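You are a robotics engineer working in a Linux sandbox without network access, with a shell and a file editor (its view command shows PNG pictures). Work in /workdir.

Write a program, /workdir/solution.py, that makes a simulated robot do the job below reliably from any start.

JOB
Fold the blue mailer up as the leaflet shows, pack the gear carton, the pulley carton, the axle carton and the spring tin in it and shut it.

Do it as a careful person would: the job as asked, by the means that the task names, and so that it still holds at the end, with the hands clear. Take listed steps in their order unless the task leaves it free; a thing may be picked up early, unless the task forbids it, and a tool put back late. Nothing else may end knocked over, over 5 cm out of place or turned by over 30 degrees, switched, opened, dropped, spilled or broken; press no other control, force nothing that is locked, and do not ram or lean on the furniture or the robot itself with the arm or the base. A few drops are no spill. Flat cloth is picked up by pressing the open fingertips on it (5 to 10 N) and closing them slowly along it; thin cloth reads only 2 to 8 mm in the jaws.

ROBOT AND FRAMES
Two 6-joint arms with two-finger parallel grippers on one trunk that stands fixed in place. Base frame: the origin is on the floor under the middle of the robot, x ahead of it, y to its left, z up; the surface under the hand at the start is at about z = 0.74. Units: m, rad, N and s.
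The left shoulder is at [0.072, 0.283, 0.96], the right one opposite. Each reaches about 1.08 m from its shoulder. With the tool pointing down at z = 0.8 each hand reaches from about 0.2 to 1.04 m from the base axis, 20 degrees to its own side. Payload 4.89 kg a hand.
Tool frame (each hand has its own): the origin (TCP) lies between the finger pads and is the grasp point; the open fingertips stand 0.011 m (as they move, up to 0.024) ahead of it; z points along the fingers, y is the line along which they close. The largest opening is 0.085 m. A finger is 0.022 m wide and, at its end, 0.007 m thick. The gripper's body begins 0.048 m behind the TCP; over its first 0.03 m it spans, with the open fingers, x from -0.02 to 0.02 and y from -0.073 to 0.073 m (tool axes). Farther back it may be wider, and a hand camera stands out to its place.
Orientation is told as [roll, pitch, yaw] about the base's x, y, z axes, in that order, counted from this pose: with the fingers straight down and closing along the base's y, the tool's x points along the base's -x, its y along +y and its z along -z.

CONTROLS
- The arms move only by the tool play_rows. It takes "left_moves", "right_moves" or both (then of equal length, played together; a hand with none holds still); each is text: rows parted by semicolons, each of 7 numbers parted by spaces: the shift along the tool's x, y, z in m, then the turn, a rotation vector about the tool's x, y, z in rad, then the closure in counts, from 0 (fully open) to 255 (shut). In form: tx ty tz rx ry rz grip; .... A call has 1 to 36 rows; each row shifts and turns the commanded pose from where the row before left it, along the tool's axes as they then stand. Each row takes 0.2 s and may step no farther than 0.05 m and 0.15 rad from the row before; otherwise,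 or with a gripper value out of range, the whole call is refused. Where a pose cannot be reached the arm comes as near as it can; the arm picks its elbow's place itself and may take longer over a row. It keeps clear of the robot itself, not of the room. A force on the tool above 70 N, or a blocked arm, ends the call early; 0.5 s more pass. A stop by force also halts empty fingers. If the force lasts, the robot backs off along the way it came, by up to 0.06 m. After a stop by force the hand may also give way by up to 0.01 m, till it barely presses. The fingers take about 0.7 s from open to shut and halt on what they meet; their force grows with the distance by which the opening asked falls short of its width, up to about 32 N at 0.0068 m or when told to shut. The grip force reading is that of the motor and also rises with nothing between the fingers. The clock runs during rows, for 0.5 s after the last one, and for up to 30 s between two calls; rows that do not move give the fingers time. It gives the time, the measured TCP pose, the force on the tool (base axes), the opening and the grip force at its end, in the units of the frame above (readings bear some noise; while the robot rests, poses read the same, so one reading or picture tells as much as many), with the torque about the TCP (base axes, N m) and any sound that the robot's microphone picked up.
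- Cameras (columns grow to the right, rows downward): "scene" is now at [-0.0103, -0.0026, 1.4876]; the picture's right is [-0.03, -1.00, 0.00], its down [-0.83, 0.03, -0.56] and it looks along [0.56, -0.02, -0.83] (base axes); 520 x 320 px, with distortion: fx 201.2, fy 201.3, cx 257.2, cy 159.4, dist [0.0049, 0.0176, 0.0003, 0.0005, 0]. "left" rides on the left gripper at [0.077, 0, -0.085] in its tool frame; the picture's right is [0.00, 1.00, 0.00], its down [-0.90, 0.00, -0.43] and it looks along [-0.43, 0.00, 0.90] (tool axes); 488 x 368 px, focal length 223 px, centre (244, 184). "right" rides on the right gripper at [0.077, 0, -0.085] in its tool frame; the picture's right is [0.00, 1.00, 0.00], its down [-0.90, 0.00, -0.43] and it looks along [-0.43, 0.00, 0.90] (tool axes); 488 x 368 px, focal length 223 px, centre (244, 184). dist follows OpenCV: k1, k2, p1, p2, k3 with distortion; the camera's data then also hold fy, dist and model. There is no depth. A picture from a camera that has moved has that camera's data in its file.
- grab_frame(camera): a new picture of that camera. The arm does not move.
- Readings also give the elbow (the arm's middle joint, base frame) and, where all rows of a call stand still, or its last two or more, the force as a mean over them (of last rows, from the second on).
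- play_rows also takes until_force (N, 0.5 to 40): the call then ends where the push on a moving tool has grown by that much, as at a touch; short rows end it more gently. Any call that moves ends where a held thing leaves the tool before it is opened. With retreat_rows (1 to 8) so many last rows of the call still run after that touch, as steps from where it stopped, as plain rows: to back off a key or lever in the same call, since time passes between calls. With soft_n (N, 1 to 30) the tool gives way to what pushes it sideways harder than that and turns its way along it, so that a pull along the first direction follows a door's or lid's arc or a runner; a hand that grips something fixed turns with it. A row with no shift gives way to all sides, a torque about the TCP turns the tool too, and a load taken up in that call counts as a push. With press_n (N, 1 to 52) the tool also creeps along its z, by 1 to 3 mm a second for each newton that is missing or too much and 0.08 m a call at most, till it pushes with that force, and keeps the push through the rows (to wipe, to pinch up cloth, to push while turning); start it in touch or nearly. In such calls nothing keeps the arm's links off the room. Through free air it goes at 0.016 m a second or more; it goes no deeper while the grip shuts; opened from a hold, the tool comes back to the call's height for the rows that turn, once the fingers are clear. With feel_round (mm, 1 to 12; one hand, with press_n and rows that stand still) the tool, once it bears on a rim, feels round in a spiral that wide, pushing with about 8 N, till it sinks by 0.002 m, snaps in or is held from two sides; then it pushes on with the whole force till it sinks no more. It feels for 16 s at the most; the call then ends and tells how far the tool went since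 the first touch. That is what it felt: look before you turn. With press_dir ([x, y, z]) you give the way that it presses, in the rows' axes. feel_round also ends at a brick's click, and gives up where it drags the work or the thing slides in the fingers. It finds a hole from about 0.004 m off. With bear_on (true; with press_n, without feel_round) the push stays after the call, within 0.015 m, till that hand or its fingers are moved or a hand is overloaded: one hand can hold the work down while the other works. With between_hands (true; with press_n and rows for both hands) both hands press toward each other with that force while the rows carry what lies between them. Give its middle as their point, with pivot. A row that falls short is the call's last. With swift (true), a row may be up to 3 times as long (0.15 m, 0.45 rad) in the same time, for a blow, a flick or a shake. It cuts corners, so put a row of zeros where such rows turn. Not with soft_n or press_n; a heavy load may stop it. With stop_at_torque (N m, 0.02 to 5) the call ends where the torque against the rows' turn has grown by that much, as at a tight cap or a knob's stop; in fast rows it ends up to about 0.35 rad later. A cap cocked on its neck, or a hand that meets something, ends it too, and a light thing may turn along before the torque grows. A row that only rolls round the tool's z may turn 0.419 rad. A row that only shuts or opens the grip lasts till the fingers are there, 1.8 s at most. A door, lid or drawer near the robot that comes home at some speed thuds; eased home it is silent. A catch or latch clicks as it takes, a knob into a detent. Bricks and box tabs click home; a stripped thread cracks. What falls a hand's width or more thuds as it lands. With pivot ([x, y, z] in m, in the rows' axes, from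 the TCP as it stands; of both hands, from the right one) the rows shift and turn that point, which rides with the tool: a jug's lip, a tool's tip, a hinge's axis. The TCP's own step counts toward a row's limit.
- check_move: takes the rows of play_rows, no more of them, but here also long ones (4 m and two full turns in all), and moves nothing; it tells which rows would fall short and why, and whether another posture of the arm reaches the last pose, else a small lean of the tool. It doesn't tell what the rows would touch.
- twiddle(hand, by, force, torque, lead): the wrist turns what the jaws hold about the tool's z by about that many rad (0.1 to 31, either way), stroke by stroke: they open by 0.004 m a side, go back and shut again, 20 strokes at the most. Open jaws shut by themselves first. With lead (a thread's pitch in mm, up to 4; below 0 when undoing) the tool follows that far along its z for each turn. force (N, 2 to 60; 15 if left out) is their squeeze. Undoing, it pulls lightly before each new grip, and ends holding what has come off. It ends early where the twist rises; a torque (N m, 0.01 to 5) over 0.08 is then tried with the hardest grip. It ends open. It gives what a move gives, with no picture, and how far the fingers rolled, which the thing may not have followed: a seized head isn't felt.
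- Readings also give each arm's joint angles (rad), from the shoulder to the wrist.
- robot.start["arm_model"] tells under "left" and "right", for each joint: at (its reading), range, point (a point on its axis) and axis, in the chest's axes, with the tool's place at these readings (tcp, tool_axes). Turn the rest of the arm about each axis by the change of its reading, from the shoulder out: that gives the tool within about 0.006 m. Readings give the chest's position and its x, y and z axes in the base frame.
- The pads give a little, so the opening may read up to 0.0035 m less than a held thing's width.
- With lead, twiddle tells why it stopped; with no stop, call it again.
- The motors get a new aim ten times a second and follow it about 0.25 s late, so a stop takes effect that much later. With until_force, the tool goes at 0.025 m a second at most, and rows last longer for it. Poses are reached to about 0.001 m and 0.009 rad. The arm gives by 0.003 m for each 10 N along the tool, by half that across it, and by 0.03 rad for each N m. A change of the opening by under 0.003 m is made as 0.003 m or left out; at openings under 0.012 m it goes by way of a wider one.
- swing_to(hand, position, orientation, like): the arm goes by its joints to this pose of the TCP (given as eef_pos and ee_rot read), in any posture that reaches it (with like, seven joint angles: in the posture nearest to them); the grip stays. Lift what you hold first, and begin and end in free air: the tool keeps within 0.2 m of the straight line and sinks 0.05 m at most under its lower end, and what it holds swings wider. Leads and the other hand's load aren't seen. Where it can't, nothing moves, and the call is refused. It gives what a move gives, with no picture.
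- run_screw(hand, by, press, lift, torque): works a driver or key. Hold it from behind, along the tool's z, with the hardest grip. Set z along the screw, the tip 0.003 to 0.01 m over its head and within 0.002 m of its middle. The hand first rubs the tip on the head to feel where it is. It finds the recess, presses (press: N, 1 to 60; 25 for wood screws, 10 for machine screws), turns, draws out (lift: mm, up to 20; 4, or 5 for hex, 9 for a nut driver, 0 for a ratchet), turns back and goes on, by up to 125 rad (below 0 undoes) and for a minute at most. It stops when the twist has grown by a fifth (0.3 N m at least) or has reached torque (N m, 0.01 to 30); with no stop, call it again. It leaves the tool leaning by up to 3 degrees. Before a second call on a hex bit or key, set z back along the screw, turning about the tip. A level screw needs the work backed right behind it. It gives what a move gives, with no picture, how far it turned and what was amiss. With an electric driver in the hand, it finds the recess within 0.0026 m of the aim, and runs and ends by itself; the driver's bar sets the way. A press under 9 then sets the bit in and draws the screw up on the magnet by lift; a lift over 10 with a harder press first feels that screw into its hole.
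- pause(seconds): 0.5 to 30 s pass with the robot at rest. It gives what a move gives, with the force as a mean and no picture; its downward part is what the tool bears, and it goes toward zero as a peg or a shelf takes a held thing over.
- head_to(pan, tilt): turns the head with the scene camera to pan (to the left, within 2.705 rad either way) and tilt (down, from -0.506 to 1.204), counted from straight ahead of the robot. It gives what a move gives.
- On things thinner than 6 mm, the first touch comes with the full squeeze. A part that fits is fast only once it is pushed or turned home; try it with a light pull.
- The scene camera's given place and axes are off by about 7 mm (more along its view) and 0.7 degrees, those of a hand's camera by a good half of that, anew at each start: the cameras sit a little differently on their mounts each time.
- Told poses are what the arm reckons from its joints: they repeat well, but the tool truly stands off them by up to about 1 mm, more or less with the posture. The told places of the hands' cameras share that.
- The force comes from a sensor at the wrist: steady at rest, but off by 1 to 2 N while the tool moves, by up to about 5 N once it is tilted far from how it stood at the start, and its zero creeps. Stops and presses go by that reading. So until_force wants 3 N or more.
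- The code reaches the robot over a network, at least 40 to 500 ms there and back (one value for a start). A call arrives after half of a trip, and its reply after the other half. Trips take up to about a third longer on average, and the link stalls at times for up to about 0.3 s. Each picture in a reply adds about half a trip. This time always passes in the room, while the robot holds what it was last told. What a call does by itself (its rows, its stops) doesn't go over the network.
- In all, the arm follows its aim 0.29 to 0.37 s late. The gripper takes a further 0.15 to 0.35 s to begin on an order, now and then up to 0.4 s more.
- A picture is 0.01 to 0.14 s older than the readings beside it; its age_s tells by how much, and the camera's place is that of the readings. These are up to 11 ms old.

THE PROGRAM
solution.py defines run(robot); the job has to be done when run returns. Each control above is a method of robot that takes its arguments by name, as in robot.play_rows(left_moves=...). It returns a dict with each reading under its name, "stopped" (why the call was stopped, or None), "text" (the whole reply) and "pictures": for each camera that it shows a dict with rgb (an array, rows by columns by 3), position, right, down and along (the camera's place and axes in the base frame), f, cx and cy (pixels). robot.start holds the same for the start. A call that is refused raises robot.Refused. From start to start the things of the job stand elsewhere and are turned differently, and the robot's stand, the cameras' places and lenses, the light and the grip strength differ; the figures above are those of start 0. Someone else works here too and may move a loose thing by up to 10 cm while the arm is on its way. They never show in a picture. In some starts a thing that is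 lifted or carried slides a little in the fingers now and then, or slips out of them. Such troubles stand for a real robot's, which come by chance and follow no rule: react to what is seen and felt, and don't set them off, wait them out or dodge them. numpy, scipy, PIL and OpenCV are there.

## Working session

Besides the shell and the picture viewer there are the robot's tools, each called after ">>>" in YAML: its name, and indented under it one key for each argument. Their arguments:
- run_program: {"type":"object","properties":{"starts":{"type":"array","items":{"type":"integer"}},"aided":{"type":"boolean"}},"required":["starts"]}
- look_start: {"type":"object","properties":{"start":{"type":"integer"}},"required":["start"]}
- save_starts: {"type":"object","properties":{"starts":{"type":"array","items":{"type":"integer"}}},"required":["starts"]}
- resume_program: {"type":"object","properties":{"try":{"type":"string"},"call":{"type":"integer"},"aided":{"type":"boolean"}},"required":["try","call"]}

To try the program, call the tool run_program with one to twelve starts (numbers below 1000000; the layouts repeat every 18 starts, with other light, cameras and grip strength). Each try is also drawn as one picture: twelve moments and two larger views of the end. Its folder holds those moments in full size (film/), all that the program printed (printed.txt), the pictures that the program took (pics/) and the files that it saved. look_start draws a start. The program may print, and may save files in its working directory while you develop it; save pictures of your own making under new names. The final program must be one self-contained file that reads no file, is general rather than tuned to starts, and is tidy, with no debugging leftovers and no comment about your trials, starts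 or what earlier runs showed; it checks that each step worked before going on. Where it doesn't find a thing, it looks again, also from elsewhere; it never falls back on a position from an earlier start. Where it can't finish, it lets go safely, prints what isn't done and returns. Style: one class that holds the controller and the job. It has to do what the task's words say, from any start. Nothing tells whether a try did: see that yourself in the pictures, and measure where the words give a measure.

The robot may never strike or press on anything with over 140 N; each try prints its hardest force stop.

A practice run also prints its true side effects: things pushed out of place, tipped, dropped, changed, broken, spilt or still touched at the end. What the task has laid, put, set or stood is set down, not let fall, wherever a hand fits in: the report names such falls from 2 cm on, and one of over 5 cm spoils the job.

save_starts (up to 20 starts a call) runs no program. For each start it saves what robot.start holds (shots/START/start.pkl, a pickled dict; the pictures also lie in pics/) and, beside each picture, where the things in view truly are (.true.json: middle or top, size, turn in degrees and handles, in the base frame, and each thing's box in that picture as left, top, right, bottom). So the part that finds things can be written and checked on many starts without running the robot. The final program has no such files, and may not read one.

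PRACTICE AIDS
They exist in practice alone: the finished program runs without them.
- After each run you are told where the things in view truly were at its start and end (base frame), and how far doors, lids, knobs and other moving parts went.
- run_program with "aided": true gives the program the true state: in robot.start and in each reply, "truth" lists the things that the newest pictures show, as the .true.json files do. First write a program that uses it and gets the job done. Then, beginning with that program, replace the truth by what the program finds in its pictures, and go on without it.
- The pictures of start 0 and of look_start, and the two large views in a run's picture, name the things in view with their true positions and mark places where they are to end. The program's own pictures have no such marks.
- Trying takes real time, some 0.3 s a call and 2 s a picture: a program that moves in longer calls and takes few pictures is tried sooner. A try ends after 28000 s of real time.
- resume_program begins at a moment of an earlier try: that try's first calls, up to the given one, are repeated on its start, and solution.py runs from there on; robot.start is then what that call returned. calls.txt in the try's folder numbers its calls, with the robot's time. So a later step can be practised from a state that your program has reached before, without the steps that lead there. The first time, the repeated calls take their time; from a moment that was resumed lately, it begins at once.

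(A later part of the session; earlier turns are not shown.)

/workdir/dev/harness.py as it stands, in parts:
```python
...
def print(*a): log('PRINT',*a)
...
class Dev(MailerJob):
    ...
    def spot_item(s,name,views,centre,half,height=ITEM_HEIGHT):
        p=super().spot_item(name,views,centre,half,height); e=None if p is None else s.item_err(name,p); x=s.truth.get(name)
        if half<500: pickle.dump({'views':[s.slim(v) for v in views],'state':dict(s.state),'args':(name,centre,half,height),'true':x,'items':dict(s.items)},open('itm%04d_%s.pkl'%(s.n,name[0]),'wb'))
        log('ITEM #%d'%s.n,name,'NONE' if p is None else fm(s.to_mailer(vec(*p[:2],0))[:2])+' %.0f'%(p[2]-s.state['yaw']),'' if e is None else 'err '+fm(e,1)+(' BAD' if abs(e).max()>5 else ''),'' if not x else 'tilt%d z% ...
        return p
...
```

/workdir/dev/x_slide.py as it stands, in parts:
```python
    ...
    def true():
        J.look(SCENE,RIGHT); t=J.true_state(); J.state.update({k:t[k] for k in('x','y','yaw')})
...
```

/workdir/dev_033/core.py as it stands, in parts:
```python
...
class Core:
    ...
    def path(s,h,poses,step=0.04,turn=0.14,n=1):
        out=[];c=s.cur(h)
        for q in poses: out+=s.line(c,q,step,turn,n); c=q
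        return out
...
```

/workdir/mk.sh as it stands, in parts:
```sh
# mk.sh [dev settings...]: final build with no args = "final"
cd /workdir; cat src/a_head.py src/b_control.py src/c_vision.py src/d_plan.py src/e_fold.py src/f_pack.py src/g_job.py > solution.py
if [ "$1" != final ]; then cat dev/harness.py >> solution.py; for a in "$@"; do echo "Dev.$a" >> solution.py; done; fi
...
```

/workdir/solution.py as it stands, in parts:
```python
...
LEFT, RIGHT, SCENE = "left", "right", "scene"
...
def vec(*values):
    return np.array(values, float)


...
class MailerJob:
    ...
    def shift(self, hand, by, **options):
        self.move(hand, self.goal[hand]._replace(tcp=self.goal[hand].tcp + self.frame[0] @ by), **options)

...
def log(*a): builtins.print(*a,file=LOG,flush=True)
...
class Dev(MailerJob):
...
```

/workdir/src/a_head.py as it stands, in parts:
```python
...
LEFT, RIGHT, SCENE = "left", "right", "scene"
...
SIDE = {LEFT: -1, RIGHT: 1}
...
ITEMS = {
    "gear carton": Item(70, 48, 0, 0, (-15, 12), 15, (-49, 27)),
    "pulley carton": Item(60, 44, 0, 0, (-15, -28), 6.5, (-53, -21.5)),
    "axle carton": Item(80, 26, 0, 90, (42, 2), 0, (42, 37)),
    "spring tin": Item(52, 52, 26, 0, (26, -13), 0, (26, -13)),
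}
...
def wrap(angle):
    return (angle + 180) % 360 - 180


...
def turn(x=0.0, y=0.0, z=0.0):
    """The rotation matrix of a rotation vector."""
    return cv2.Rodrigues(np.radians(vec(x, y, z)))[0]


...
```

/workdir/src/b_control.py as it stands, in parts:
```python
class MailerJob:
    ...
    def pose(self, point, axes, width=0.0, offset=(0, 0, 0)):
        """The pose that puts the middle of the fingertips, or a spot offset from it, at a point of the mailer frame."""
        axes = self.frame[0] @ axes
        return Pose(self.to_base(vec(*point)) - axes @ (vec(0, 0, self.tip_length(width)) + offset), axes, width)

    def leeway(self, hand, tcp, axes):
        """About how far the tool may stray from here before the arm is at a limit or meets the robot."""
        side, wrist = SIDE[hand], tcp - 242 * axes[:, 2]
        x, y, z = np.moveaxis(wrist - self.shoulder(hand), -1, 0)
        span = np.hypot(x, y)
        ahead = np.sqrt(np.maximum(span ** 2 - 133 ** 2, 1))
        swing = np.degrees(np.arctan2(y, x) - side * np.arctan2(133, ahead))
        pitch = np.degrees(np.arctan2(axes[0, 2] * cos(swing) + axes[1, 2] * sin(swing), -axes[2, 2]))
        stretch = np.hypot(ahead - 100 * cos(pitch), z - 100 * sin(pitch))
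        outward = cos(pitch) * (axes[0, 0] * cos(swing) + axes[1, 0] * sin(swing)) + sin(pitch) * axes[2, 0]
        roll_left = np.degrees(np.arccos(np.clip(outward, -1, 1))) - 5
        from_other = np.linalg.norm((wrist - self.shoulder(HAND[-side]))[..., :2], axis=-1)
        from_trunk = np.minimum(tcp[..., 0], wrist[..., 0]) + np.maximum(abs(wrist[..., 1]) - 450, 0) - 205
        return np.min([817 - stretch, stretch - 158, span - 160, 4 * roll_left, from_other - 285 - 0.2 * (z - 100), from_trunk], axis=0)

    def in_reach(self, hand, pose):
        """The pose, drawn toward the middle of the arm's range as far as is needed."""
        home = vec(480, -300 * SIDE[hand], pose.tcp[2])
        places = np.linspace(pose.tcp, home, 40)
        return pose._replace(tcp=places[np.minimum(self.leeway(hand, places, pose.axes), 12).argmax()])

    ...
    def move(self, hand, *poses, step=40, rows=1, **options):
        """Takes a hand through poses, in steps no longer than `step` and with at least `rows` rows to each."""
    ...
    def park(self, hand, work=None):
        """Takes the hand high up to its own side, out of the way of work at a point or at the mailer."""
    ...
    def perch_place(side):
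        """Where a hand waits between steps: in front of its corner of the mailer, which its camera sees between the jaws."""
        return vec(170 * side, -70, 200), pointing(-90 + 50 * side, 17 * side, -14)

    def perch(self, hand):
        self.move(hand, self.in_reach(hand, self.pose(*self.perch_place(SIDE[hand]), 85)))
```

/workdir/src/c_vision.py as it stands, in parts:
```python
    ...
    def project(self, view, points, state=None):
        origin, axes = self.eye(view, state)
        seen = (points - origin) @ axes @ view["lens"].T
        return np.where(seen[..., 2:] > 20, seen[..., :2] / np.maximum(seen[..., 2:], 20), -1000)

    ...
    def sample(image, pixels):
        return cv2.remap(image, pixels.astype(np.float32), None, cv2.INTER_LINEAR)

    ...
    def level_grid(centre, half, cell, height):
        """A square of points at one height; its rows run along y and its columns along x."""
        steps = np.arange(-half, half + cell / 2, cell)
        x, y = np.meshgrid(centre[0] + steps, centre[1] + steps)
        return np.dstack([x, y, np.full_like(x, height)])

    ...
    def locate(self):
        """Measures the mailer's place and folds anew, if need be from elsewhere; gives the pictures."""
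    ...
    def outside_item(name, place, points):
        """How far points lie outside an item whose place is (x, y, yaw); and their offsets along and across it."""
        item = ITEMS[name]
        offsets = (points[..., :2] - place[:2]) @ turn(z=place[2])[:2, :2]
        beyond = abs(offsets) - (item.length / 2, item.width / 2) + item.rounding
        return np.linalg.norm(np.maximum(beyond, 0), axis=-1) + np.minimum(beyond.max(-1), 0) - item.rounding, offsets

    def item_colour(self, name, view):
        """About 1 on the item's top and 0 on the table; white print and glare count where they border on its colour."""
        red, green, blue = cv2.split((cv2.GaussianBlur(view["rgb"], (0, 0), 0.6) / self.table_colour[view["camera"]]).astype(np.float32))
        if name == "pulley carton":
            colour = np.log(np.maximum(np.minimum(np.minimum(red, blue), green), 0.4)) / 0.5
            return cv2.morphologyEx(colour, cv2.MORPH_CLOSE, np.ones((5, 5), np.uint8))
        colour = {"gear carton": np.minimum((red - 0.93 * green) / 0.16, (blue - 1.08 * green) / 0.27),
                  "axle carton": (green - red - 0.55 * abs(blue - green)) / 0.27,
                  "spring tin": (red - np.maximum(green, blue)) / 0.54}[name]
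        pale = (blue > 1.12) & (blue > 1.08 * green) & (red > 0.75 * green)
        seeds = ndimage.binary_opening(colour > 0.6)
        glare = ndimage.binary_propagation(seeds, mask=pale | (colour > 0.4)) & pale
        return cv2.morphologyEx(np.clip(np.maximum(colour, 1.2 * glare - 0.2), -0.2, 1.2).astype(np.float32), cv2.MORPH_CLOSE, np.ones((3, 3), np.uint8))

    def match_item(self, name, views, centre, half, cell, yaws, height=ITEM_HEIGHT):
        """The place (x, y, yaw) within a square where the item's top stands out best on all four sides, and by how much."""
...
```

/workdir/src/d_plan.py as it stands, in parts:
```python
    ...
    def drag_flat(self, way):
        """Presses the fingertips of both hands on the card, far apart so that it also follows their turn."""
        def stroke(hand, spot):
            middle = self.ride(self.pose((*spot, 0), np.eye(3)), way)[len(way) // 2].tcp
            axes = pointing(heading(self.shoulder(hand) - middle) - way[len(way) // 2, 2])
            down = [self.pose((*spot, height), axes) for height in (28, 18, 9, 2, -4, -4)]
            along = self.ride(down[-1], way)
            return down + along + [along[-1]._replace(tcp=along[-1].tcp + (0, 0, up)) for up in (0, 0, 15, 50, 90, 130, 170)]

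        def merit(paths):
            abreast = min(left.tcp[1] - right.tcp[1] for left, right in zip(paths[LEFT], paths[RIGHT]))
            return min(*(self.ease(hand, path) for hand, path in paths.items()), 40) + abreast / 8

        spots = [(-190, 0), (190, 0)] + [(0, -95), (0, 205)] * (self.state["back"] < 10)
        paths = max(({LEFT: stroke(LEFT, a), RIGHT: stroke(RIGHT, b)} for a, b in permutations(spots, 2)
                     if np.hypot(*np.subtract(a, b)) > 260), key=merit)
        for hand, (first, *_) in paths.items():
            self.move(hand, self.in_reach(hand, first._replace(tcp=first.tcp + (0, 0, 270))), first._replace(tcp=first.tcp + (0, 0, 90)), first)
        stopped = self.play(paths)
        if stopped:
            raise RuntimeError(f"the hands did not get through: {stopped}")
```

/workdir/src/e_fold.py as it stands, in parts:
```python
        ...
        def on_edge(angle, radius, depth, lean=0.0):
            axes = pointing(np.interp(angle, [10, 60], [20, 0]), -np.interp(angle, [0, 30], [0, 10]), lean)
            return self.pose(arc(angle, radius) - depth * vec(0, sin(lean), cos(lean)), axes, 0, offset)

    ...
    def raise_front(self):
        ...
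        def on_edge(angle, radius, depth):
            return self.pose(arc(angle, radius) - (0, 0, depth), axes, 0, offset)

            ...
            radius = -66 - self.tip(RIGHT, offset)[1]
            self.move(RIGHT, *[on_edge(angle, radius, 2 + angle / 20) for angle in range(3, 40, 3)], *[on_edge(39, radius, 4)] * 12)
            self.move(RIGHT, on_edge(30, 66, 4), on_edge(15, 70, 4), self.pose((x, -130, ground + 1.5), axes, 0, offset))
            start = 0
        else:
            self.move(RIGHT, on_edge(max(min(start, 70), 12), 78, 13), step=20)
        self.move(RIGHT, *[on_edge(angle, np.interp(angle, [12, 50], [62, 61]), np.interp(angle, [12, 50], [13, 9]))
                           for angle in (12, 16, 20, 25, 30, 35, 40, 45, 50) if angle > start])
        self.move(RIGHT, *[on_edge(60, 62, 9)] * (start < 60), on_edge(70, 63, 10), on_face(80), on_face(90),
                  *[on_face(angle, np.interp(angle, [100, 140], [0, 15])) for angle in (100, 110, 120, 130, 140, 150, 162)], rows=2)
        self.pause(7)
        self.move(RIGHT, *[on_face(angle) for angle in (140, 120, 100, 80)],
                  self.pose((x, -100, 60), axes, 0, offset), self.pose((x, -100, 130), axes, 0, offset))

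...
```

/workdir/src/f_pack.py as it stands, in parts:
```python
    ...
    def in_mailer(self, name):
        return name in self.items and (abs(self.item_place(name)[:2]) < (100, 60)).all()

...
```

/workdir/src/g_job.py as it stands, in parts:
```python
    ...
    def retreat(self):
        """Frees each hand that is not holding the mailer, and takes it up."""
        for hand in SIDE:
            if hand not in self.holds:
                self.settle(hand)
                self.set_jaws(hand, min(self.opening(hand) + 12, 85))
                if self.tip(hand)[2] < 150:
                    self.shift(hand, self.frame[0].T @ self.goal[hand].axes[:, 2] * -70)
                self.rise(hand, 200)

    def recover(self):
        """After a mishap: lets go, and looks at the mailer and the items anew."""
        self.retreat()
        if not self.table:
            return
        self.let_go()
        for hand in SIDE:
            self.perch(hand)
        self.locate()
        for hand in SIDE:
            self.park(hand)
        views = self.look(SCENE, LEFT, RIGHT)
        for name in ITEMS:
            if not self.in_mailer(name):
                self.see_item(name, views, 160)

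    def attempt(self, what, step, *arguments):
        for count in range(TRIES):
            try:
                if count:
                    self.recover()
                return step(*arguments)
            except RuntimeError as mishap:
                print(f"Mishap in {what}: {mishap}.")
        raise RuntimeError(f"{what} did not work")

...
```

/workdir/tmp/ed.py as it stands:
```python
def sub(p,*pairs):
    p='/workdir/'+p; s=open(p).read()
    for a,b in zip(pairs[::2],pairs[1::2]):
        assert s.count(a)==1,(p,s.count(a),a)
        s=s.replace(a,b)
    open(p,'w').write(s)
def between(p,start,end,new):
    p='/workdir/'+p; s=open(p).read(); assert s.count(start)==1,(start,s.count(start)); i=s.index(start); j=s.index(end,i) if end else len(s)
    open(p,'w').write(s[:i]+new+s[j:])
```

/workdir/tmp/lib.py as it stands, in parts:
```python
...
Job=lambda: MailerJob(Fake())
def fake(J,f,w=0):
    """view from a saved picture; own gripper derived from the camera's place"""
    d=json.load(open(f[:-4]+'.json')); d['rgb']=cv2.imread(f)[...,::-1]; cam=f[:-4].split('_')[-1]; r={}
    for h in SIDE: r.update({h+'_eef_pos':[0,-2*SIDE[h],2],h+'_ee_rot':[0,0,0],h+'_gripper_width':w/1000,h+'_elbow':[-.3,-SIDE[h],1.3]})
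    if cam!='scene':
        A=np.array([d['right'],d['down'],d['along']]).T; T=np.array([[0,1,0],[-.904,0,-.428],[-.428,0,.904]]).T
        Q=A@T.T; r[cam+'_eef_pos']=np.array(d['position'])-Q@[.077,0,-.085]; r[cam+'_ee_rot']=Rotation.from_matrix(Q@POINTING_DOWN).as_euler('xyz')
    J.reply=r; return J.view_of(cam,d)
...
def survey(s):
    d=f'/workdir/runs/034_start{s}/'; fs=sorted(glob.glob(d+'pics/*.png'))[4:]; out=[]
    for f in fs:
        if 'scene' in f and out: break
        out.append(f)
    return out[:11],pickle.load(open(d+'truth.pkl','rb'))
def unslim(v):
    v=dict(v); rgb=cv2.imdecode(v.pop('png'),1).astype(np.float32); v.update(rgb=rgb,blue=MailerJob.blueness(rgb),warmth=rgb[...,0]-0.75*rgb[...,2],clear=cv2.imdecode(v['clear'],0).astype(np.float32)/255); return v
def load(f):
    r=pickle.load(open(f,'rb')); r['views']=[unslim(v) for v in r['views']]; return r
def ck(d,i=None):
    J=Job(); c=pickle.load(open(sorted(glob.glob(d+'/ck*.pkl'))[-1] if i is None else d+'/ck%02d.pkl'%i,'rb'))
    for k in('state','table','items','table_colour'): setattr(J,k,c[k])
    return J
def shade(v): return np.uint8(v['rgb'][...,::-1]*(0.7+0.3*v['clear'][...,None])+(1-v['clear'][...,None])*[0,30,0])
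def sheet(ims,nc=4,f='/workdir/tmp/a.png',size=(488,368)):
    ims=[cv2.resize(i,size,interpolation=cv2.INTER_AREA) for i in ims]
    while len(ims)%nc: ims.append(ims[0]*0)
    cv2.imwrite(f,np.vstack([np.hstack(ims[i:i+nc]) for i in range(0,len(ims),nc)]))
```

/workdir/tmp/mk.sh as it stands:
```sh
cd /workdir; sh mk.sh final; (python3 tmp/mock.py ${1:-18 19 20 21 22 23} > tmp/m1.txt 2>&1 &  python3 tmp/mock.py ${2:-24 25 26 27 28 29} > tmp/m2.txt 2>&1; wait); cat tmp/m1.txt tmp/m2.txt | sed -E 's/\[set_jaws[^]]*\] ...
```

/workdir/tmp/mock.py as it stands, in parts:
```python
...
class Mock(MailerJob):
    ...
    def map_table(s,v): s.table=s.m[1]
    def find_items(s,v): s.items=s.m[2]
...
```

```bash
cd /workdir && python3 - <<'E'
exec(open('tmp/ed.py').read())
sub('src/d_plan.py','spots = [(-190, 0), (190, 0)] + [(0, -95), (0, 205)] * (self.state["back"] < 10)','spots = [(-190, 0), (190, 0)] + ([(0, -95), (0, 205)] if self.state["back"] < 10 else [])')
sub('src/e_fold.py','*[on_edge(60, 62, 9)] * (start < 60), on_edge(70, 63, 10)','on_edge(np.clip(start, 60, 69), 62, 9), on_edge(70, 63, 10)')
E
grep -n '\] \* ' src/*.py | cut -c1-170
sh mk.sh; cat >> solution.py <<'E'
def run(robot):
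    J=Dev(robot); c=pickle.load(open('/workdir/runs/038_start40/ck02.pkl','rb')); J.state=c['state']; J.goal[RIGHT]=J.goal[RIGHT]._replace(width=0)
    r=robot.start; log(r['text']); 
    for i in range(4):
        try: J.shift(RIGHT,vec(0,1.67,-.17))
        except RuntimeError as e: log(e)
        log(J.reply['text'])
E
```

```text
src/b_control.py:68:        pitch = np.degrees(np.arctan2(axes[0, 2] * cos(swing) + axes[1, 2] * sin(swing), -axes[2, 2]))
src/b_control.py:70:        outward = cos(pitch) * (axes[0, 0] * cos(swing) + axes[1, 0] * sin(swing)) + sin(pitch) * axes[2, 0]
src/c_vision.py:17:                tangents += [unit(edge)] * count
src/c_vision.py:18:                owners += [index] * count
src/c_vision.py:136:        normals = unit(self.project(view, self.border_points(state, ahead=1.0), state) - pixels)[:, ::-1] * (1, -1)
src/c_vision.py:139:            return pixels[chosen, None] + np.arange(-half, half + 0.1, 0.5)[:, None] * normals[chosen, None]
src/c_vision.py:159:        return chosen, normals[chosen], pixels[chosen] + offset[:, None] * normals[chosen], weight
src/c_vision.py:196:        return (covered * view["clear"] * view["blue"]).sum() * distance * min(distance, 350) / view["lens"][0, 0] ** 2
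src/e_fold.py:73:                               for angle in (1, 2, 4, 6, 8, 10, 13, 16, 20, 24, 28, *[31] * 16)])
src/e_fold.py:109:            self.move(RIGHT, *[on_edge(angle, radius, 2 + angle / 20) for angle in range(3, 40, 3)], *[on_edge(39, radius, 4)] * 12)
src/e_fold.py:154:        self.move(RIGHT, at(85, lid - 8, twist=8, up=67), at(85, -5, twist=9, up=66), *[at(85, -13, twist=10, up=66)] * 12, step=10)
src/e_fold.py:155:        self.move(RIGHT, at(90, -3, up=67), *[at(99, 2, twist=3, up=68)] * 5, at(90, 0, up=69), step=10)
src/f_pack.py:140:        behind = place - np.arange(70)[:, None] * direction
src/f_pack.py:149:            self.items[name][:2] += (self.frame[0] @ direction)[:2] * ((slot - place) @ direction)
src/f_pack.py:158:        points = [(190 * np.sign(start[0]), -15, 105)] * bool(start[1] > -70) + [(x, min(y, -15), 105), (x, y, 95), (x, y, 26)]
src/f_pack.py:160:                                       *[(point, SIDE[hand] * item.grip_turn - 90) for point in points]], item.nudge)
src/g_job.py:10:                    self.shift(hand, self.frame[0].T @ self.goal[hand].axes[:, 2] * -70)
built
```

>>> resume_program:
  try: "038_start40"
  call: 66

```text
start 40: the program ran to its end; ended at 130 s after 4 calls; force stops 1, the hardest at 70 N; side effects: mailer left inner is still touched; picture: runs/039_start40/film.png
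truly, at the start (base frame, m): blue mailer middle [0.383, -0.186, 0.741], turned -63.0 degrees; gear carton middle [0.322, 0.159, 0.749], turned -94.0 degrees; blue mailer inside top [0.387, -0.184, 0.743], turned -63.0 degrees; pulley carton middle [0.609, 0.124, 0.749], turned -175.0 degrees; axle carton middle [0.485, 0.128, 0.748], turned 151.0 degrees; spring tin middle [0.258, 0.064, 0.749], turned -174.0 degrees; leaflet middle [0.799, -0.14, 0.873], turned -91.0 degrees; blue mailer right lid wing middle [0.603, -0.209, 0.741], turned to 0.0 degrees (shut 90.0, open 0.0); blue mailer right back ear middle [0.525, -0.262, 0.741], turned to 0.0 degrees (shut 90.0, open 0.0); blue mailer tuck flap middle [0.626, -0.062, 0.741], turned to -0.0 degrees (shut 90.0, open 0.0); blue mailer lid middle [0.547, -0.102, 0.741], turned to -0.0 degrees (shut 90.0, open 0.0); blue mailer right inner wall middle [0.478, -0.372, 0.741], turned to 0.0 degrees (shut 90.0, open 0.0); blue mailer right wall top middle [0.463, -0.341, 0.741], turned to 0.0 degrees (shut 90.0, open 0.0); blue mailer right outer wall middle [0.447, -0.31, 0.741], turned to 0.0 degrees (shut 90.0, open 0.0); door lever middle [0.922, 0.411, 1.021], turned to -0.0 degrees (shut 0.0, open 40.0); blue mailer back wall middle [0.466, -0.143, 0.741], turned to -0.0 degrees (shut 90.0, open 0.0)
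truly, at the end (base frame, m): blue mailer middle [0.383, -0.186, 0.742], turned -63.0 degrees; blue mailer inside top [0.387, -0.184, 0.743], turned -63.0 degrees; pulley carton middle [0.609, 0.124, 0.749], turned -175.0 degrees; axle carton middle [0.485, 0.128, 0.748], turned 151.0 degrees; spring tin middle [0.258, 0.064, 0.749], turned -174.0 degrees; blue mailer left wall top middle [0.305, -0.03, 0.742], turned to -0.4 degrees (shut 90.0, open 0.0); blue mailer left inner wall middle [0.289, 0.001, 0.741], turned to 0.3 degrees (shut 90.0, open 0.0); blue mailer left outer wall middle [0.32, -0.061, 0.742], turned to 0.0 degrees (shut 90.0, open 0.0); blue mailer left front ear middle [0.242, -0.109, 0.742], turned to 0.1 degrees (shut 90.0, open 0.0); blue mailer left back ear middle [0.389, -0.035, 0.769], turned to -0.0 degrees (shut 90.0, open 0.0); blue mailer front wall middle [0.301, -0.228, 0.742], turned to 0.0 degrees (shut 90.0, open 0.0); blue mailer left lid wing middle [0.413, -0.036, 0.86], turned to 1.4 degrees (shut 90.0, open 0.0); blue mailer back wall middle [0.45, -0.152, 0.771], turned to 66.7 degrees (shut 90.0, open 0.0); blue mailer right front ear middle [0.361, -0.345, 0.742], turned to 0.1 degrees (shut 90.0, open 0.0); blue mailer lid middle [0.467, -0.143, 0.859], turned to 16.0 degrees (shut 90.0, open 0.0); blue mailer right outer wall middle [0.447, -0.311, 0.742], turned to 0.1 degrees (shut 90.0, open 0.0)
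truly, parts that move: blue mailer right lid wing turns from 90 (shut) to 0 (open) degrees: 0 at the start, 0 to 0 on the way, 0 at the end; blue mailer right back ear turns from 90 (shut) to 0 (open) degrees: 0 at the start, 0 to 0 on the way, 0 at the end; blue mailer tuck flap turns from 90 (shut) to 0 (open) degrees: -0 at the start, -0 to -0 on the way, -0 at the end; blue mailer lid turns from 90 (shut) to 0 (open) degrees: -0 at the start, -0 to 35 on the way, 16 at the end; blue mailer right inner wall turns from 90 (shut) to 0 (open) degrees: 0 at the start, 0 to 0 on the way, -0 at the end; blue mailer right wall top turns from 90 (shut) to 0 (open) degrees: 0 at the start, 0 to 0 on the way, -0 at the end; blue mailer right outer wall turns from 90 (shut) to 0 (open) degrees: 0 at the start, 0 to 0.1 on the way, 0.1 at the end; door lever turns from 0 (shut) to 40 (open) degrees: -0 at the start, -0 to -0 on the way, -0 at the end
```

```bash
cd /workdir && cat runs/039_start40/log.txt | cut -c1-420
```

```text
time: 126.2
left_eef_pos: [0.3009, -0.0202, 0.7608]
left_ee_rot: [0.0, -0.541, -1.101]
left_wrist_force: [-0.7, -0.6, 44.9]
left_still pressing with: 45
left_moment: [0.07, 0.2, 0.07]
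left_gripper_width: 0.0729
left_grip_force: 17.9
left_joint angles: [0.695, 0.6, 0.0, 2.477, 3.581, 1.365, -0.354]
left_elbow: [0.2399, 0.2609, 1.3111]
right_eef_pos: [0.2236, -0.1729, 0.7649]
right_ee_rot: [0.005, 0.002, 2.033]
right_wrist_force: [-0.2, -0.1, -0.6]
right_moment: [0.04, 0.0, 0.01]
right_gripper_width: 0.0
right_grip_force: 32.5
right_joint angles: [0.517, 0.12, 0.0, 2.721, 2.834, 1.571, -1.517]
right_elbow: [0.1009, -0.389, 1.382]
right joints allow a turn about the tool's z of: [4.538, -1.396]
chest position: [-0.0012, -0.0002, 0.9603]
chest axes: [[1.0, 0.0, 0.0013], [0.0, 1.0, 0.0004], [-0.0013, -0.0004, 1.0]]
head pan, tilt: [-0.332, 1.002]
stopped in row 11 (right hand): the force on the tool changed by as much as was asked; the commanded pose now lies on the row's line, as far along as the tool got
#1 run R -83.8 -136.8 -0.4 e 0.3 -1.6 -0.6 F 1 -1 1 w0 o 0 -1 3 stopped in row 1 (right hand): the force on the tool passed its limit at 70 N (the readings are from after the
the right hand did not get through: stopped in row 1 (right hand): the force on the tool passed its limit at 70 N (the readings are from after the stop); the commanded pose is now the measured one
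time: 127.3
left_eef_pos: [0.3022, -0.0201, 0.7627]
left_ee_rot: [-0.002, -0.539, -1.102]
left_wrist_force: [-0.9, -0.7, 2.6]
left_moment: [-0.01, 0.04, -0.03]
left_gripper_width: 0.07
left_grip_force: 0.5
left_joint angles: [0.693, 0.59, 0.0, 2.477, 3.569, 1.363, -0.354]
left_elbow: [0.2368, 0.2628, 1.313]
right_eef_pos: [0.2238, -0.1731, 0.7641]
right_ee_rot: [0.015, 0.0, 2.033]
right_wrist_force: [-0.3, -1.0, 1.0]
right_moment: [0.14, -0.03, 0.01]
right_gripper_width: 0.0
right_grip_force: 32.1
right_joint angles: [0.517, 0.12, 0.0, 2.719, 2.822, 1.571, -1.517]
right_elbow: [0.1009, -0.389, 1.382]
right joints allow a turn about the tool's z of: [4.538, -1.396]
chest position: [0.0, 0.0001, 0.96]
chest axes: [[1.0, 0.0, -0.0001], [0.0, 1.0, -0.0001], [0.0001, 0.0001, 1.0]]
head pan, tilt: [-0.332, 1.002]
stops so far: 1, the hardest at 70 N
stopped in row 1 (right hand): the force on the tool passed its limit at 70 N (the readings are from after the stop); the commanded pose is now the measured one
#2 run R -83.9 -134.5 -0.4 e -0.2 0.7 0.2 F 0 -2 6 w0 o 1 0 0 
time: 128.2
left_eef_pos: [0.3022, -0.0201, 0.7627]
left_ee_rot: [-0.002, -0.539, -1.102]
left_wrist_force: [0.7, -0.7, 0.4]
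left_moment: [0.01, 0.02, -0.01]
left_gripper_width: 0.0696
left_grip_force: 0.4
left_joint angles: [0.693, 0.59, 0.0, 2.477, 3.569, 1.365, -0.354]
left_elbow: [0.2368, 0.2628, 1.313]
right_eef_pos: [0.2258, -0.1719, 0.7641]
right_ee_rot: [0.014, 0.002, 2.033]
right_wrist_force: [-1.7, -1.2, 6.0]
right_moment: [0.03, 0.04, -0.01]
right_gripper_width: 0.0
right_grip_force: 31.7
right_joint angles: [0.517, 0.126, 0.0, 2.714, 2.826, 1.571, -1.518]
right_elbow: [0.103, -0.3879, 1.3821]
right joints allow a turn about the tool's z of: [4.538, -1.396]
chest position: [-0.0001, 0.0, 0.96]
chest axes: [[1.0, 0.0, 0.0], [0.0, 1.0, 0.0], [0.0, 0.0, 1.0]]
head pan, tilt: [-0.332, 1.0]
stops so far: 1, the hardest at 70 N
#3 run R -83.8 -133.1 -0.5 e -0.0 0.4 0.2 F -0 0 1 w0 o 1 -0 1 
time: 129.2
left_eef_pos: [0.3022, -0.0201, 0.7627]
left_ee_rot: [-0.002, -0.539, -1.102]
left_wrist_force: [-0.1, -0.8, 0.9]
left_moment: [0.04, 0.01, 0.0]
left_gripper_width: 0.0696
left_grip_force: 0.3
left_joint angles: [0.693, 0.59, 0.0, 2.477, 3.569, 1.365, -0.354]
left_elbow: [0.2368, 0.2628, 1.313]
right_eef_pos: [0.2271, -0.1714, 0.764]
right_ee_rot: [0.014, 0.002, 2.033]
right_wrist_force: [0.0, 0.1, 1.0]
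right_moment: [0.0, -0.02, 0.0]
right_gripper_width: 0.0
right_grip_force: 32.3
right_joint angles: [0.517, 0.129, 0.0, 2.71, 2.826, 1.571, -1.517]
right_elbow: [0.1039, -0.3869, 1.3812]
right joints allow a turn about the tool's z of: [4.538, -1.396]
chest position: [-0.0001, 0.0, 0.96]
chest axes: [[1.0, 0.0, 0.0], [0.0, 1.0, 0.0], [0.0, 0.0, 1.0]]
head pan, tilt: [-0.332, 1.002]
stops so far: 1, the hardest at 70 N
#4 run R -83.7 -131.1 -0.5 e 0.0 0.6 0.4 F 1 -1 4 w0 o 0 -0 1 
time: 130.1
left_eef_pos: [0.3022, -0.0201, 0.7627]
left_ee_rot: [-0.002, -0.539, -1.102]
left_wrist_force: [0.1, -0.3, 0.9]
left_moment: [0.03, 0.03, 0.0]
left_gripper_width: 0.0696
left_grip_force: 0.3
left_joint angles: [0.693, 0.59, 0.0, 2.477, 3.569, 1.365, -0.354]
left_elbow: [0.2368, 0.2628, 1.313]
right_eef_pos: [0.2288, -0.1706, 0.764]
right_ee_rot: [0.012, 0.002, 2.033]
right_wrist_force: [-0.3, -0.8, 4.2]
right_moment: [0.09, 0.0, 0.0]
right_gripper_width: 0.0
right_grip_force: 32.2
right_joint angles: [0.515, 0.131, 0.0, 2.707, 2.826, 1.571, -1.518]
right_elbow: [0.1049, -0.3859, 1.381]
right joints allow a turn about the tool's z of: [4.538, -1.396]
chest position: [-0.0001, 0.0, 0.96]
chest axes: [[1.0, 0.0, 0.0001], [0.0, 1.0, 0.0], [-0.0001, 0.0, 1.0]]
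head pan, tilt: [-0.332, 1.002]
stops so far: 1, the hardest at 70 N
```

```bash
cd /workdir; cat tmp/iset.py tmp/i4.py tmp/i2.py | cut -c1-260; ls runs/038_*/survey.pkl | wc -l; ls runs/03[68]_*/itm*.pkl | wc -l; grep -h "^ITEM #2[0-9] \|^ITEM #3[0-9] " runs/038_start36/log.txt | head -5
```

```text
exec(open('/workdir/tmp/lib.py').read())
def cases():
    """(J, view, name, true place) for hand views that see an item"""
    for d in ('runs/036_start28','runs/036_start20','runs/036_start18'):
        J=ck(d); T=pickle.load(open(d.replace('036','034')+'/truth.pkl','rb')); seen=[]
        for f in sorted(glob.glob(d+'/itm*')):
            r=load(f); v=r['views'][0]; J.state=r['state']
            if any(np.linalg.norm(v['position']-p)<15 for p in seen): continue
            seen.append(v['position'])
            for n in ITEMS:
                t=r['true'] if n==r['args'][0] else T[n]; c=1000*vec(*t['centre'])
                if J.sample(v['clear'],J.project(v,J.level_grid(c,45,45,758))).min()>.99: yield J,v,n,vec(*c[:2],t['yaw']),d[-2:]
    for s in range(18,30):
        J=Job(); J.state,J.table,J.items,J.table_colour=pickle.load(open(f'tmp/map{s}.pkl','rb')); fs,T=survey(s)
        for f in fs:
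            if 'scene' in f: continue
            v=fake(J,f)
            for n in ITEMS:
                t=T[n]; c=1000*vec(*t['centre'])
                if np.linalg.norm(v['position']-c)<560 and J.sample(v['clear'],J.project(v,J.level_grid(c,45,45,758))).min()>.99: yield J,v,n,vec(*c[:2],t['yaw']),str(s)
def patch(J,v,p,im=None):
    g=J.level_grid((0,0),55,1,0)@turn(z=p[2]).T+(*p[:2],758); return J.sample(v['rgb'] if im is None else im,J.project(v,g))[::-1]
if __name__=='__main__':
    P={n:[] for n in ITEMS}
    for J,v,n,p,s in cases(): P[n].append(np.uint8(patch(J,v,p))[...,::-1])
    print({n:len(x) for n,x in P.items()})
    pick=lambda L,k:[L[i] for i in np.linspace(0,len(L)-1,k).astype(int)]
    sheet(pick(P['pulley carton'],39)+pick(P['gear carton'],13)+pick(P['axle carton'],13)+pick(P['spring tin'],13),13,size=(111,111))
__name__='x'; exec(open('/workdir/tmp/iset.py').read())
R={n:[] for n in ITEMS}; bad=[]
for J,v,n,p,s in cases():
    q,sc=J.match_item(n,[v],p+(31,-22,0),130,3,range(0,180,10)); q=J.match_item(n,[v],q,8,1,q[2]+np.arange(-16,17,2))[0]
    e=np.linalg.norm((q-p)[:2]); a=0 if 'tin' in n else abs(wrap(2*(q-p)[2]))/2; R[n].append((sc,e,a))
    if sc<.4 or e>5 or a>4: print(s,n,'%.2f %.1f %.0f d%.0f'%(sc,e,a,np.linalg.norm(v['position']-(*p[:2],758)))); bad+=[np.uint8(patch(J,v,p))[...,::-1],cv2.cvtColor(np.uint8(np.clip(patch(J,v,p,J.item_colour(n,v))*120+80,0,255)),cv2.COLOR_GRAY2BGR)]
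for n,r in R.items(): print(n,len(r),np.percentile(r,[0,10,50,90,100],axis=0).T.ravel())
sheet(bad[:48],12,size=(111,111))
exec(open('/workdir/tmp/lib.py').read())
for s in range(18,30):
    fs,T=survey(s); J=Job(); J.state=pickle.load(open(f'tmp/cal{s}.pkl','rb')); vs=[fake(J,f) for f in fs]; t0=time.time()
    J.map_table(vs); t1=time.time(); J.find_items(vs); o=''
    for n in ITEMS:
        if n not in J.items: o+=' | MISSING'; continue
        p=J.items[n]; sc=J.match_item(n,vs,p,12,3,range(0,180,10))[1]
        keep=J.table['from edge']; J.table['from edge']=np.where(J.outside_item(n,p,J.table['grid'])[0]<35,0,keep); g=J.table['grid']; s2=J.match_item(n,vs,g[150,150],560,3,range(0,180,10))[1]; J.table['from edge']=keep
        o+=' | %.2f/%.2f %s'%(sc,s2,vec(p[0]-1000*T[n]['centre'][0],p[1]-1000*T[n]['centre'][1],wrap(2*(p[2]-T[n]['yaw']))/2*(n[0]!='s')).round(0))
    print(s,o,'%.1f %.1f'%(t1-t0,time.time()-t1))
    pickle.dump((J.state,J.table,J.items,J.table_colour),open(f'tmp/map{s}.pkl','wb'))
12
171
ITEM #27 gear carton -193 -200 235 err -2.4 -0.5 -1.0 tilt0 z749
ITEM #27 axle carton -245 -121 181 err -1.4 -1.5 0.0 tilt0 z748
ITEM #27 spring tin -392 -28 65 err -0.4 0.5 0.0 tilt0 z749
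ITEM #27 pulley carton -298 -58 209 err -1.4 -0.5 0.0 tilt0 z749
ITEM #33 gear carton -191 -197 235 err 0.6 -1.5 -1.0 tilt0 z749
```

```bash
cd /workdir && ls shots/4/pics; cat > tmp/i6.py <<'E'
exec(open('/workdir/tmp/lib.py').read())
cv2.setNumThreads(1)
def truth(s):
    T={}
    for f in glob.glob(f'/workdir/shots/{s%18}/pics/*.true.json'):
        d=json.load(open(f)); d=d if isinstance(d,list) else d.get('things',d)
        for x in d: T[x['name']]=x
    return T
def sets():
    for d in sorted(glob.glob('/workdir/runs/03[8]_*')+glob.glob('/workdir/runs/0[4-9]?_*')):
        if os.path.exists(d+'/survey.pkl') and os.path.exists(d+'/ck01.pkl'):
            J=ck(d,1); yield int(d.split('start')[1]),J,[unslim(v) for v in pickle.load(open(d+'/survey.pkl','rb'))]
    for s in range(18,30):
        fs,T=survey(s); J=Job(); J.state=pickle.load(open(f'/workdir/tmp/cal{s}.pkl','rb')); yield s,J,[fake(J,f) for f in fs]
if __name__=='__main__':
  names=[n for n in ITEMS if n[0] in sys.argv[1]]
  for s,J,vs in sets():
    T=truth(s); J.items={}; J.map_table(vs); J.find_items(vs); o=''
    for n in names:
        if n not in T: o+=' | no truth'; continue
        t=vec(*(1000*vec(*T[n]['centre']))[:2],T[n]['yaw']); p=J.items.get(n,vec(0,0,0)); sc=J.match_item(n,vs,t,12,3,range(0,180,10))[1]
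        keep=J.table['from edge']; J.table['from edge']=np.where(J.outside_item(n,t,J.table['grid'])[0]<35,0,keep); g=J.table['grid']; s2=J.match_item(n,vs,g[150,150],560,3,range(0,180,10))[1]; J.table['from edge']=keep
        o+=' | %.2f/%.2f %s'%(sc,s2,vec(*(p-t)[:2],wrap(2*(p[2]-t[2]))/2*(n[0]!='s')).round(0))
    print(s,o,flush=True)
E
time python3 tmp/i6.py p
```

```text
000_left.json
000_left.png
000_left.true.json
000_right.json
000_right.png
000_right.true.json
000_scene.json
000_scene.png
000_scene.true.json
36  | 0.66/0.34 [-1. -1.  0.]
37  | 0.64/0.41 [ 2.  2. -1.]
38  | 0.57/0.37 [ 1. -1.  0.]
39  | 0.45/0.37 [-1.  2.  1.]
40  | 0.58/0.58 [-379. -178.  -69.]
41  | 0.53/0.30 [ 0. -1.  0.]
44  | 0.66/0.39 [1. 0. 1.]
47  | 0.61/0.39 [0. 1. 1.]
48  | 0.45/0.36 [ 0.  1. -1.]
49  | 0.48/0.34 [ 1. -0.  0.]
50  | 0.66/0.44 [ 0. -1.  1.]
51  | 0.55/0.41 [-1.  0.  0.]
18  | 0.59/0.31 [1. 0. 0.]
19  | 0.53/0.39 [-0. -1. -1.]
20  | 0.60/0.35 [1. 0. 0.]
21  | 0.43/0.34 [ 0. -2.  1.]
22  | 0.56/0.58 [1. 2. 1.]
23  | 0.43/0.30 [0. 1. 0.]
24  | 0.64/0.37 [ 1. -0.  1.]
25  | 0.58/0.34 [-0. -1.  1.]
26  | 0.56/0.31 [-0. -1. -1.]
27  | 0.61/0.37 [-2. -0.  1.]
28  | 0.60/0.31 [-1. -1.  0.]
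29  | 0.45/0.29 [-1.  1. -1.]
real	2m3.670s
user	2m2.717s
sys	0m0.314s
```

```bash
cd /workdir && python3 - <<'E'
exec(open('tmp/ed.py').read())
sub('src/c_vision.py','''            colour = np.log(np.maximum(np.minimum(np.minimum(red, blue), green), 0.4)) / 0.5
            return cv2.morphologyEx(colour, cv2.MORPH_CLOSE, np.ones((5, 5), np.uint8))''','''            colour = np.log(np.maximum(np.minimum(np.minimum(red, blue), green), 0.4)) / 0.5
            other_thing = (colour < -0.1) & (np.ptp([red, green, blue], axis=0) > 0.13 * green)
            colour[other_thing] = -0.7 if self.in_mailer(name) else -0.1
            return cv2.morphologyEx(colour, cv2.MORPH_CLOSE, np.ones((5, 5), np.uint8))''')
sub('src/b_control.py','0) - 205','0) - 215','stretch - 158','stretch - 164')
E
(python3 tmp/i6.py p > tmp/o1.txt &  cat > tmp/i7.py <<'E'
exec(open('/workdir/tmp/lib.py').read())
cv2.setNumThreads(1)
for d in sorted(glob.glob('runs/'+sys.argv[1]+'*')):
    fs=sorted(glob.glob(d+'/itm*_[%s].pkl'%sys.argv[2]))
    if not fs: continue
    J=ck(d); o=[]
    for f in fs[:int(sys.argv[3]) if len(sys.argv)>3 else 99]:
        r=load(f); J.state=r['state']; J.items=r.get('items',J.items); n,c,half,h=r['args']; t=r['true']
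        p,sc=J.match_item(n,r['views'],c,half,3,range(0,180,10),h); p=J.match_item(n,r['views'],p,8,1,p[2]+np.arange(-16,17,2),h)[0]
        o.append('%s %.2f %s'%(f[-10:-4],sc,'' if not t else vec(p[0]-1000*t['centre'][0],p[1]-1000*t['centre'][1],wrap(2*(p[2]-t['yaw']))/2*(n[0]!='s')).round(0)))
    print(d[5:],' | '.join(o),flush=True)
E
python3 tmp/i7.py 038 p 7; wait; cat tmp/o1.txt)
```

```text
038_start36 0071_p 0.59 [-0. -1.  0.] | 0073_p 0.40 [ 2. -4.  0.] | 0086_p 0.38 [ 1. -4. -2.] | 0090_p 0.62 [ 1. -2.  0.] | 0092_p 0.44 [ 1. -4. -2.] | 0105_p 0.54 [ 1. -4.  0.]
038_start38 0052_p 0.43 [ 1. -2.  0.]
038_start40 0082_p 0.07 [-407. -306.    7.] | 0088_p 0.18 [-407.  -98.  -55.] | 0090_p 0.14 [-407.  -89.  -31.] | 0092_p 0.12 [-407.  -99.  -47.] | 0094_p 0.09 [-241.  -89.   81.] | 0111_p 0.06 [-407. -110.  -15.] | 0117_p 0.08 [-407.  -87.   29.]
038_start41 0074_p 0.37 [ 2. -2.  0.] | 0099_p 0.49 [0. 1. 0.] | 0101_p 0.40 [0. 2. 0.] | 0114_p 0.45 [-1.  3.  0.]
038_start47 0071_p 0.74 [ 1. -0.  1.] | 0073_p 0.59 [-1.  6. -1.] | 0086_p 0.70 [-1.  6.  0.]
038_start48 0052_p 0.40 [-1.  3.  1.] | 0054_p 0.40 [-1.  4.  1.] | 0067_p 0.40 [0. 5. 0.]
36  | 0.59/0.32 [-0.  0.  0.]
37  | 0.61/0.25 [ 2.  2. -1.]
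38  | 0.50/0.19 [ 1. -1.  0.]
39  | 0.42/0.23 [-1.  2.  1.]
40  | 0.56/0.22 [ 2. -1.  1.]
41  | 0.48/0.19 [-1. -1.  0.]
44  | 0.58/0.17 [1. 0. 1.]
47  | 0.58/0.24 [0. 1. 1.]
48  | 0.44/0.17 [ 0.  1. -1.]
49  | 0.42/0.15 [ 1. -0.  0.]
50  | 0.60/0.17 [ 0. -1.  1.]
51  | 0.49/0.15 [-1. -1.  0.]
18  | 0.56/0.34 [1. 0. 0.]
19  | 0.48/0.21 [-0. -1. -1.]
20  | 0.55/0.16 [ 1. -1.  0.]
21  | 0.42/0.14 [ 0. -2.  1.]
22  | 0.54/0.14 [1. 1. 1.]
23  | 0.40/0.17 [ 0. -0.  0.]
24  | 0.39/0.19 [ 2. -2.  1.]
25  | 0.59/0.23 [ 2. -1.  1.]
26  | 0.54/0.21 [ 1. -0. -1.]
27  | 0.58/0.17 [-1. -0.  1.]
28  | 0.59/0.21 [-1. -1.  0.]
29  | 0.43/0.15 [-1.  1. -1.]
```

```bash
cd /workdir && cat > tmp/i8.py <<'E'
exec(open('/workdir/tmp/lib.py').read())
ims=[]
for a in sys.argv[1:]:
    d,f=a.split(':'); J=ck('runs/'+d); r=load(glob.glob(f'runs/{d}/itm{f}*')[0]); J.state=r['state']; J.items=r['items']; n,c,half,h=r['args']; t=r['true']; v=r['views'][0]
    p=J.spot_item(n,r['views'],c,half,h); p=c if p is None else p
    tt=vec(1000*t['centre'][0],1000*t['centre'][1],t['yaw']) if t else p
    g=J.level_grid((0,0),60,.4,0)@turn(z=tt[2]).T+(*tt[:2],J.state['z']+h-2); px=J.project(v,g)
    ims.append(cv2.resize(shade(v),(301,301)))
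    for im in (np.uint8(J.sample(v['rgb'],px))[...,::-1].copy(),cv2.cvtColor(np.uint8(np.clip(J.sample(J.item_colour(n,v),px)*120+100,0,255)),cv2.COLOR_GRAY2BGR)):
        im[(abs(J.outside_item(n,tt,g)[0])<.2)]=(0,255,0); im[(abs(J.outside_item(n,p,g)[0])<.2)]=(0,0,255); ims.append(im[::-1])
sheet(ims,6,size=(250,250))
E
python3 tmp/i8.py 038_start47:0073 038_start36:0073 038_start48:0054 038_start41:0114
```

```text
(no output)
```

View /workdir/tmp/a.png

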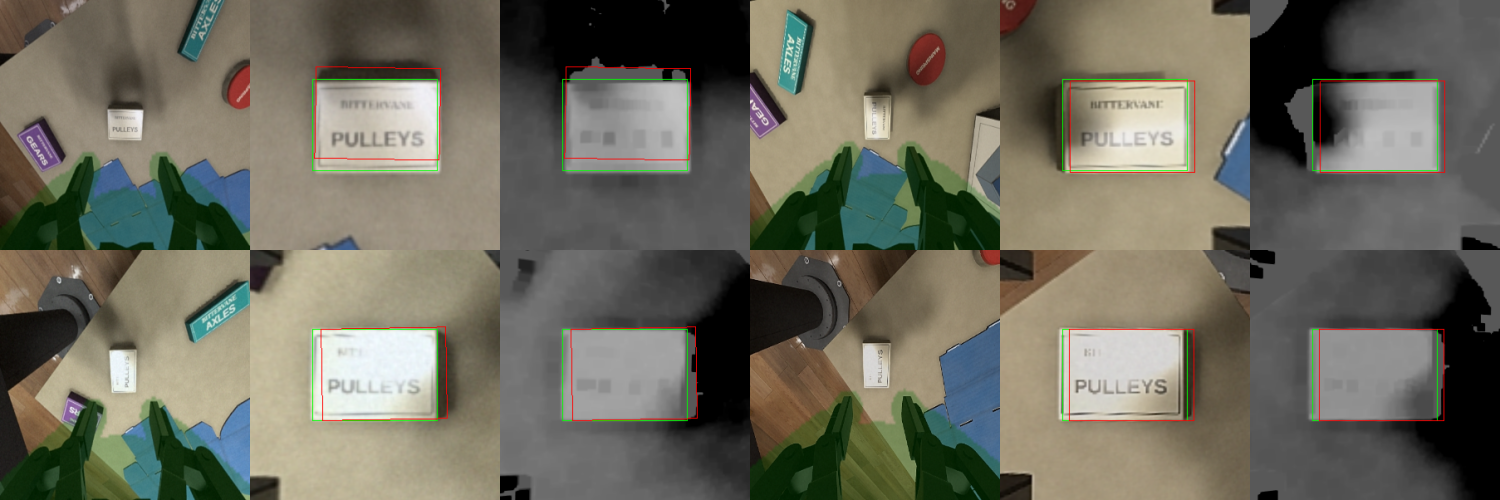

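```bash
cd /workdir && python3 - <<'E'
exec(open('tmp/ed.py').read())
sub('src/c_vision.py','''(np.ptp([red, green, blue], axis=0) > 0.13 * green)''','''(np.ptp([red, green, blue], axis=0) > 0.13)''')
E
(python3 tmp/i6.py p > tmp/o1.txt &  python3 tmp/i7.py 038 p 7;  python3 tmp/i4.py | tail -12; wait; cat tmp/o1.txt | cut -c1-30 | paste - - -)
```

```text
038_start36 0071_p 0.63 [-1. -1.  0.] | 0073_p 0.43 [-0. -2.  0.] | 0086_p 0.45 [-0. -2.  0.] | 0090_p 0.67 [-0. -2.  0.] | 0092_p 0.47 [-0. -2.  0.] | 0105_p 0.62 [-0. -2.  0.]
038_start38 0052_p 0.55 [ 1. -1.  0.]
038_start40 0082_p 0.09 [-388. -180.  -73.] | 0088_p 0.15 [-406. -204.   -7.] | 0090_p 0.06 [-350. -126.   19.] | 0092_p 0.24 [-402.   28.   -7.] | 0094_p 0.10 [-247.  -93.  -51.] | 0111_p 0.10 [-393. -197.  -89.] | 0117_p 0.17 [-407. -204.   -7.]
038_start41 0074_p 0.38 [ 2. -2.  2.] | 0099_p 0.54 [ 0. -2.  0.] | 0101_p 0.47 [ 1. -2.  0.] | 0114_p 0.47 [ 0. -2.  0.]
038_start47 0071_p 0.76 [ 1. -0.  1.] | 0073_p 0.65 [ 1. -0.  1.] | 0086_p 0.77 [ 1. -0.  0.]
038_start48 0052_p 0.44 [ 0.  0. -1.] | 0054_p 0.43 [ 0.  0. -1.] | 0067_p 0.47 [0. 0. 0.]
20 spring tin 0.39 2.0 0 d226
19 axle carton 0.56 5.0 17 d552
22 gear carton 0.55 5.4 0 d532
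22 gear carton 0.57 5.1 0 d548
23 axle carton 0.58 4.0 16 d513
23 gear carton 0.63 5.4 1 d490
29 pulley carton 0.31 1.0 1 d486
gear carton 26 [0.55 0.59 0.71 0.9  0.99 0.   0.5  2.   5.05 5.39 0.   0.   1.   1.   1.  ]
pulley carton 30 [0.31 0.41 0.55 0.66 0.69 1.   1.   1.   2.24 3.16 0.   0.   1.   1.   1.  ]
axle carton 41 [ 0.5   0.56  0.62  0.71  0.78  0.    1.    1.41  3.16  5.    0.    0.    1.    2.   17.  ]
spring tin 33 [0.39 0.49 0.62 0.79 0.84 0.   1.   1.41 2.24 3.16 0.   0.   0.   0.   0.  ]
36  | 0.66/0.20 [-1. -1.  0.]	37  | 0.63/0.15 [ 2.  2. -1.]	38  | 0.57/0.20 [ 1. -1.  0.]
39  | 0.45/0.19 [-1.  2.  1.]	40  | 0.58/0.19 [ 2. -1.  1.]	41  | 0.52/0.29 [ 0. -1.  0.]
44  | 0.66/0.14 [1. 0. 1.]	47  | 0.61/0.23 [0. 1. 1.]	48  | 0.45/0.17 [ 0.  1. -1.]
49  | 0.48/0.19 [ 1. -0.  0.]	50  | 0.66/0.16 [ 0. -1.  1.]	51  | 0.55/0.21 [-1.  0.  0.]
18  | 0.59/0.33 [1. 0. 0.]	19  | 0.53/0.30 [-0. -1. -1.]	20  | 0.60/0.15 [1. 0. 0.]
21  | 0.43/0.16 [ 0. -2.  1.]	22  | 0.56/0.15 [1. 2. 1.]	23  | 0.43/0.21 [0. 1. 0.]
24  | 0.63/0.19 [ 1. -0.  1.]	25  | 0.58/0.18 [-0. -1.  1.]	26  | 0.56/0.16 [-0. -1. -1.]
27  | 0.60/0.17 [-1. -0. -1.]	28  | 0.60/0.19 [-1. -1.  0.]	29  | 0.45/0.16 [-1.  1. -1.]
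```

```bash
cd /workdir && python3 - <<'E'
exec(open('tmp/ed.py').read())
sub('src/b_control.py','''        self.move(hand, self.in_reach(hand, self.pose(*self.perch_place(SIDE[hand]), 85)))''','''        if abs(wrap(self.state["yaw"] + 80)) > 65:
            self.park(hand)
        else:
            self.move(hand, self.in_reach(hand, self.pose(*self.perch_place(SIDE[hand]), 85)))''')
sub('src/g_job.py','''    def recover(self):
        """After a mishap: lets go, and looks at the mailer and the items anew."""''','''    def recover(self, hands):
        """After a mishap: lets go, and looks at the mailer and the items anew, moving the hands in the given order."""''','''        for hand in SIDE:
            self.perch(hand)
        self.locate()
        for hand in SIDE:
            self.park(hand)
        views''','''        for hand in hands:
            self.perch(hand)
        self.locate()
        for hand in hands:
            self.park(hand)
        views''','self.recover()','self.recover((LEFT, RIGHT) if count % 2 else (RIGHT, LEFT))')
E
sh mk.sh
```

```text
built
```

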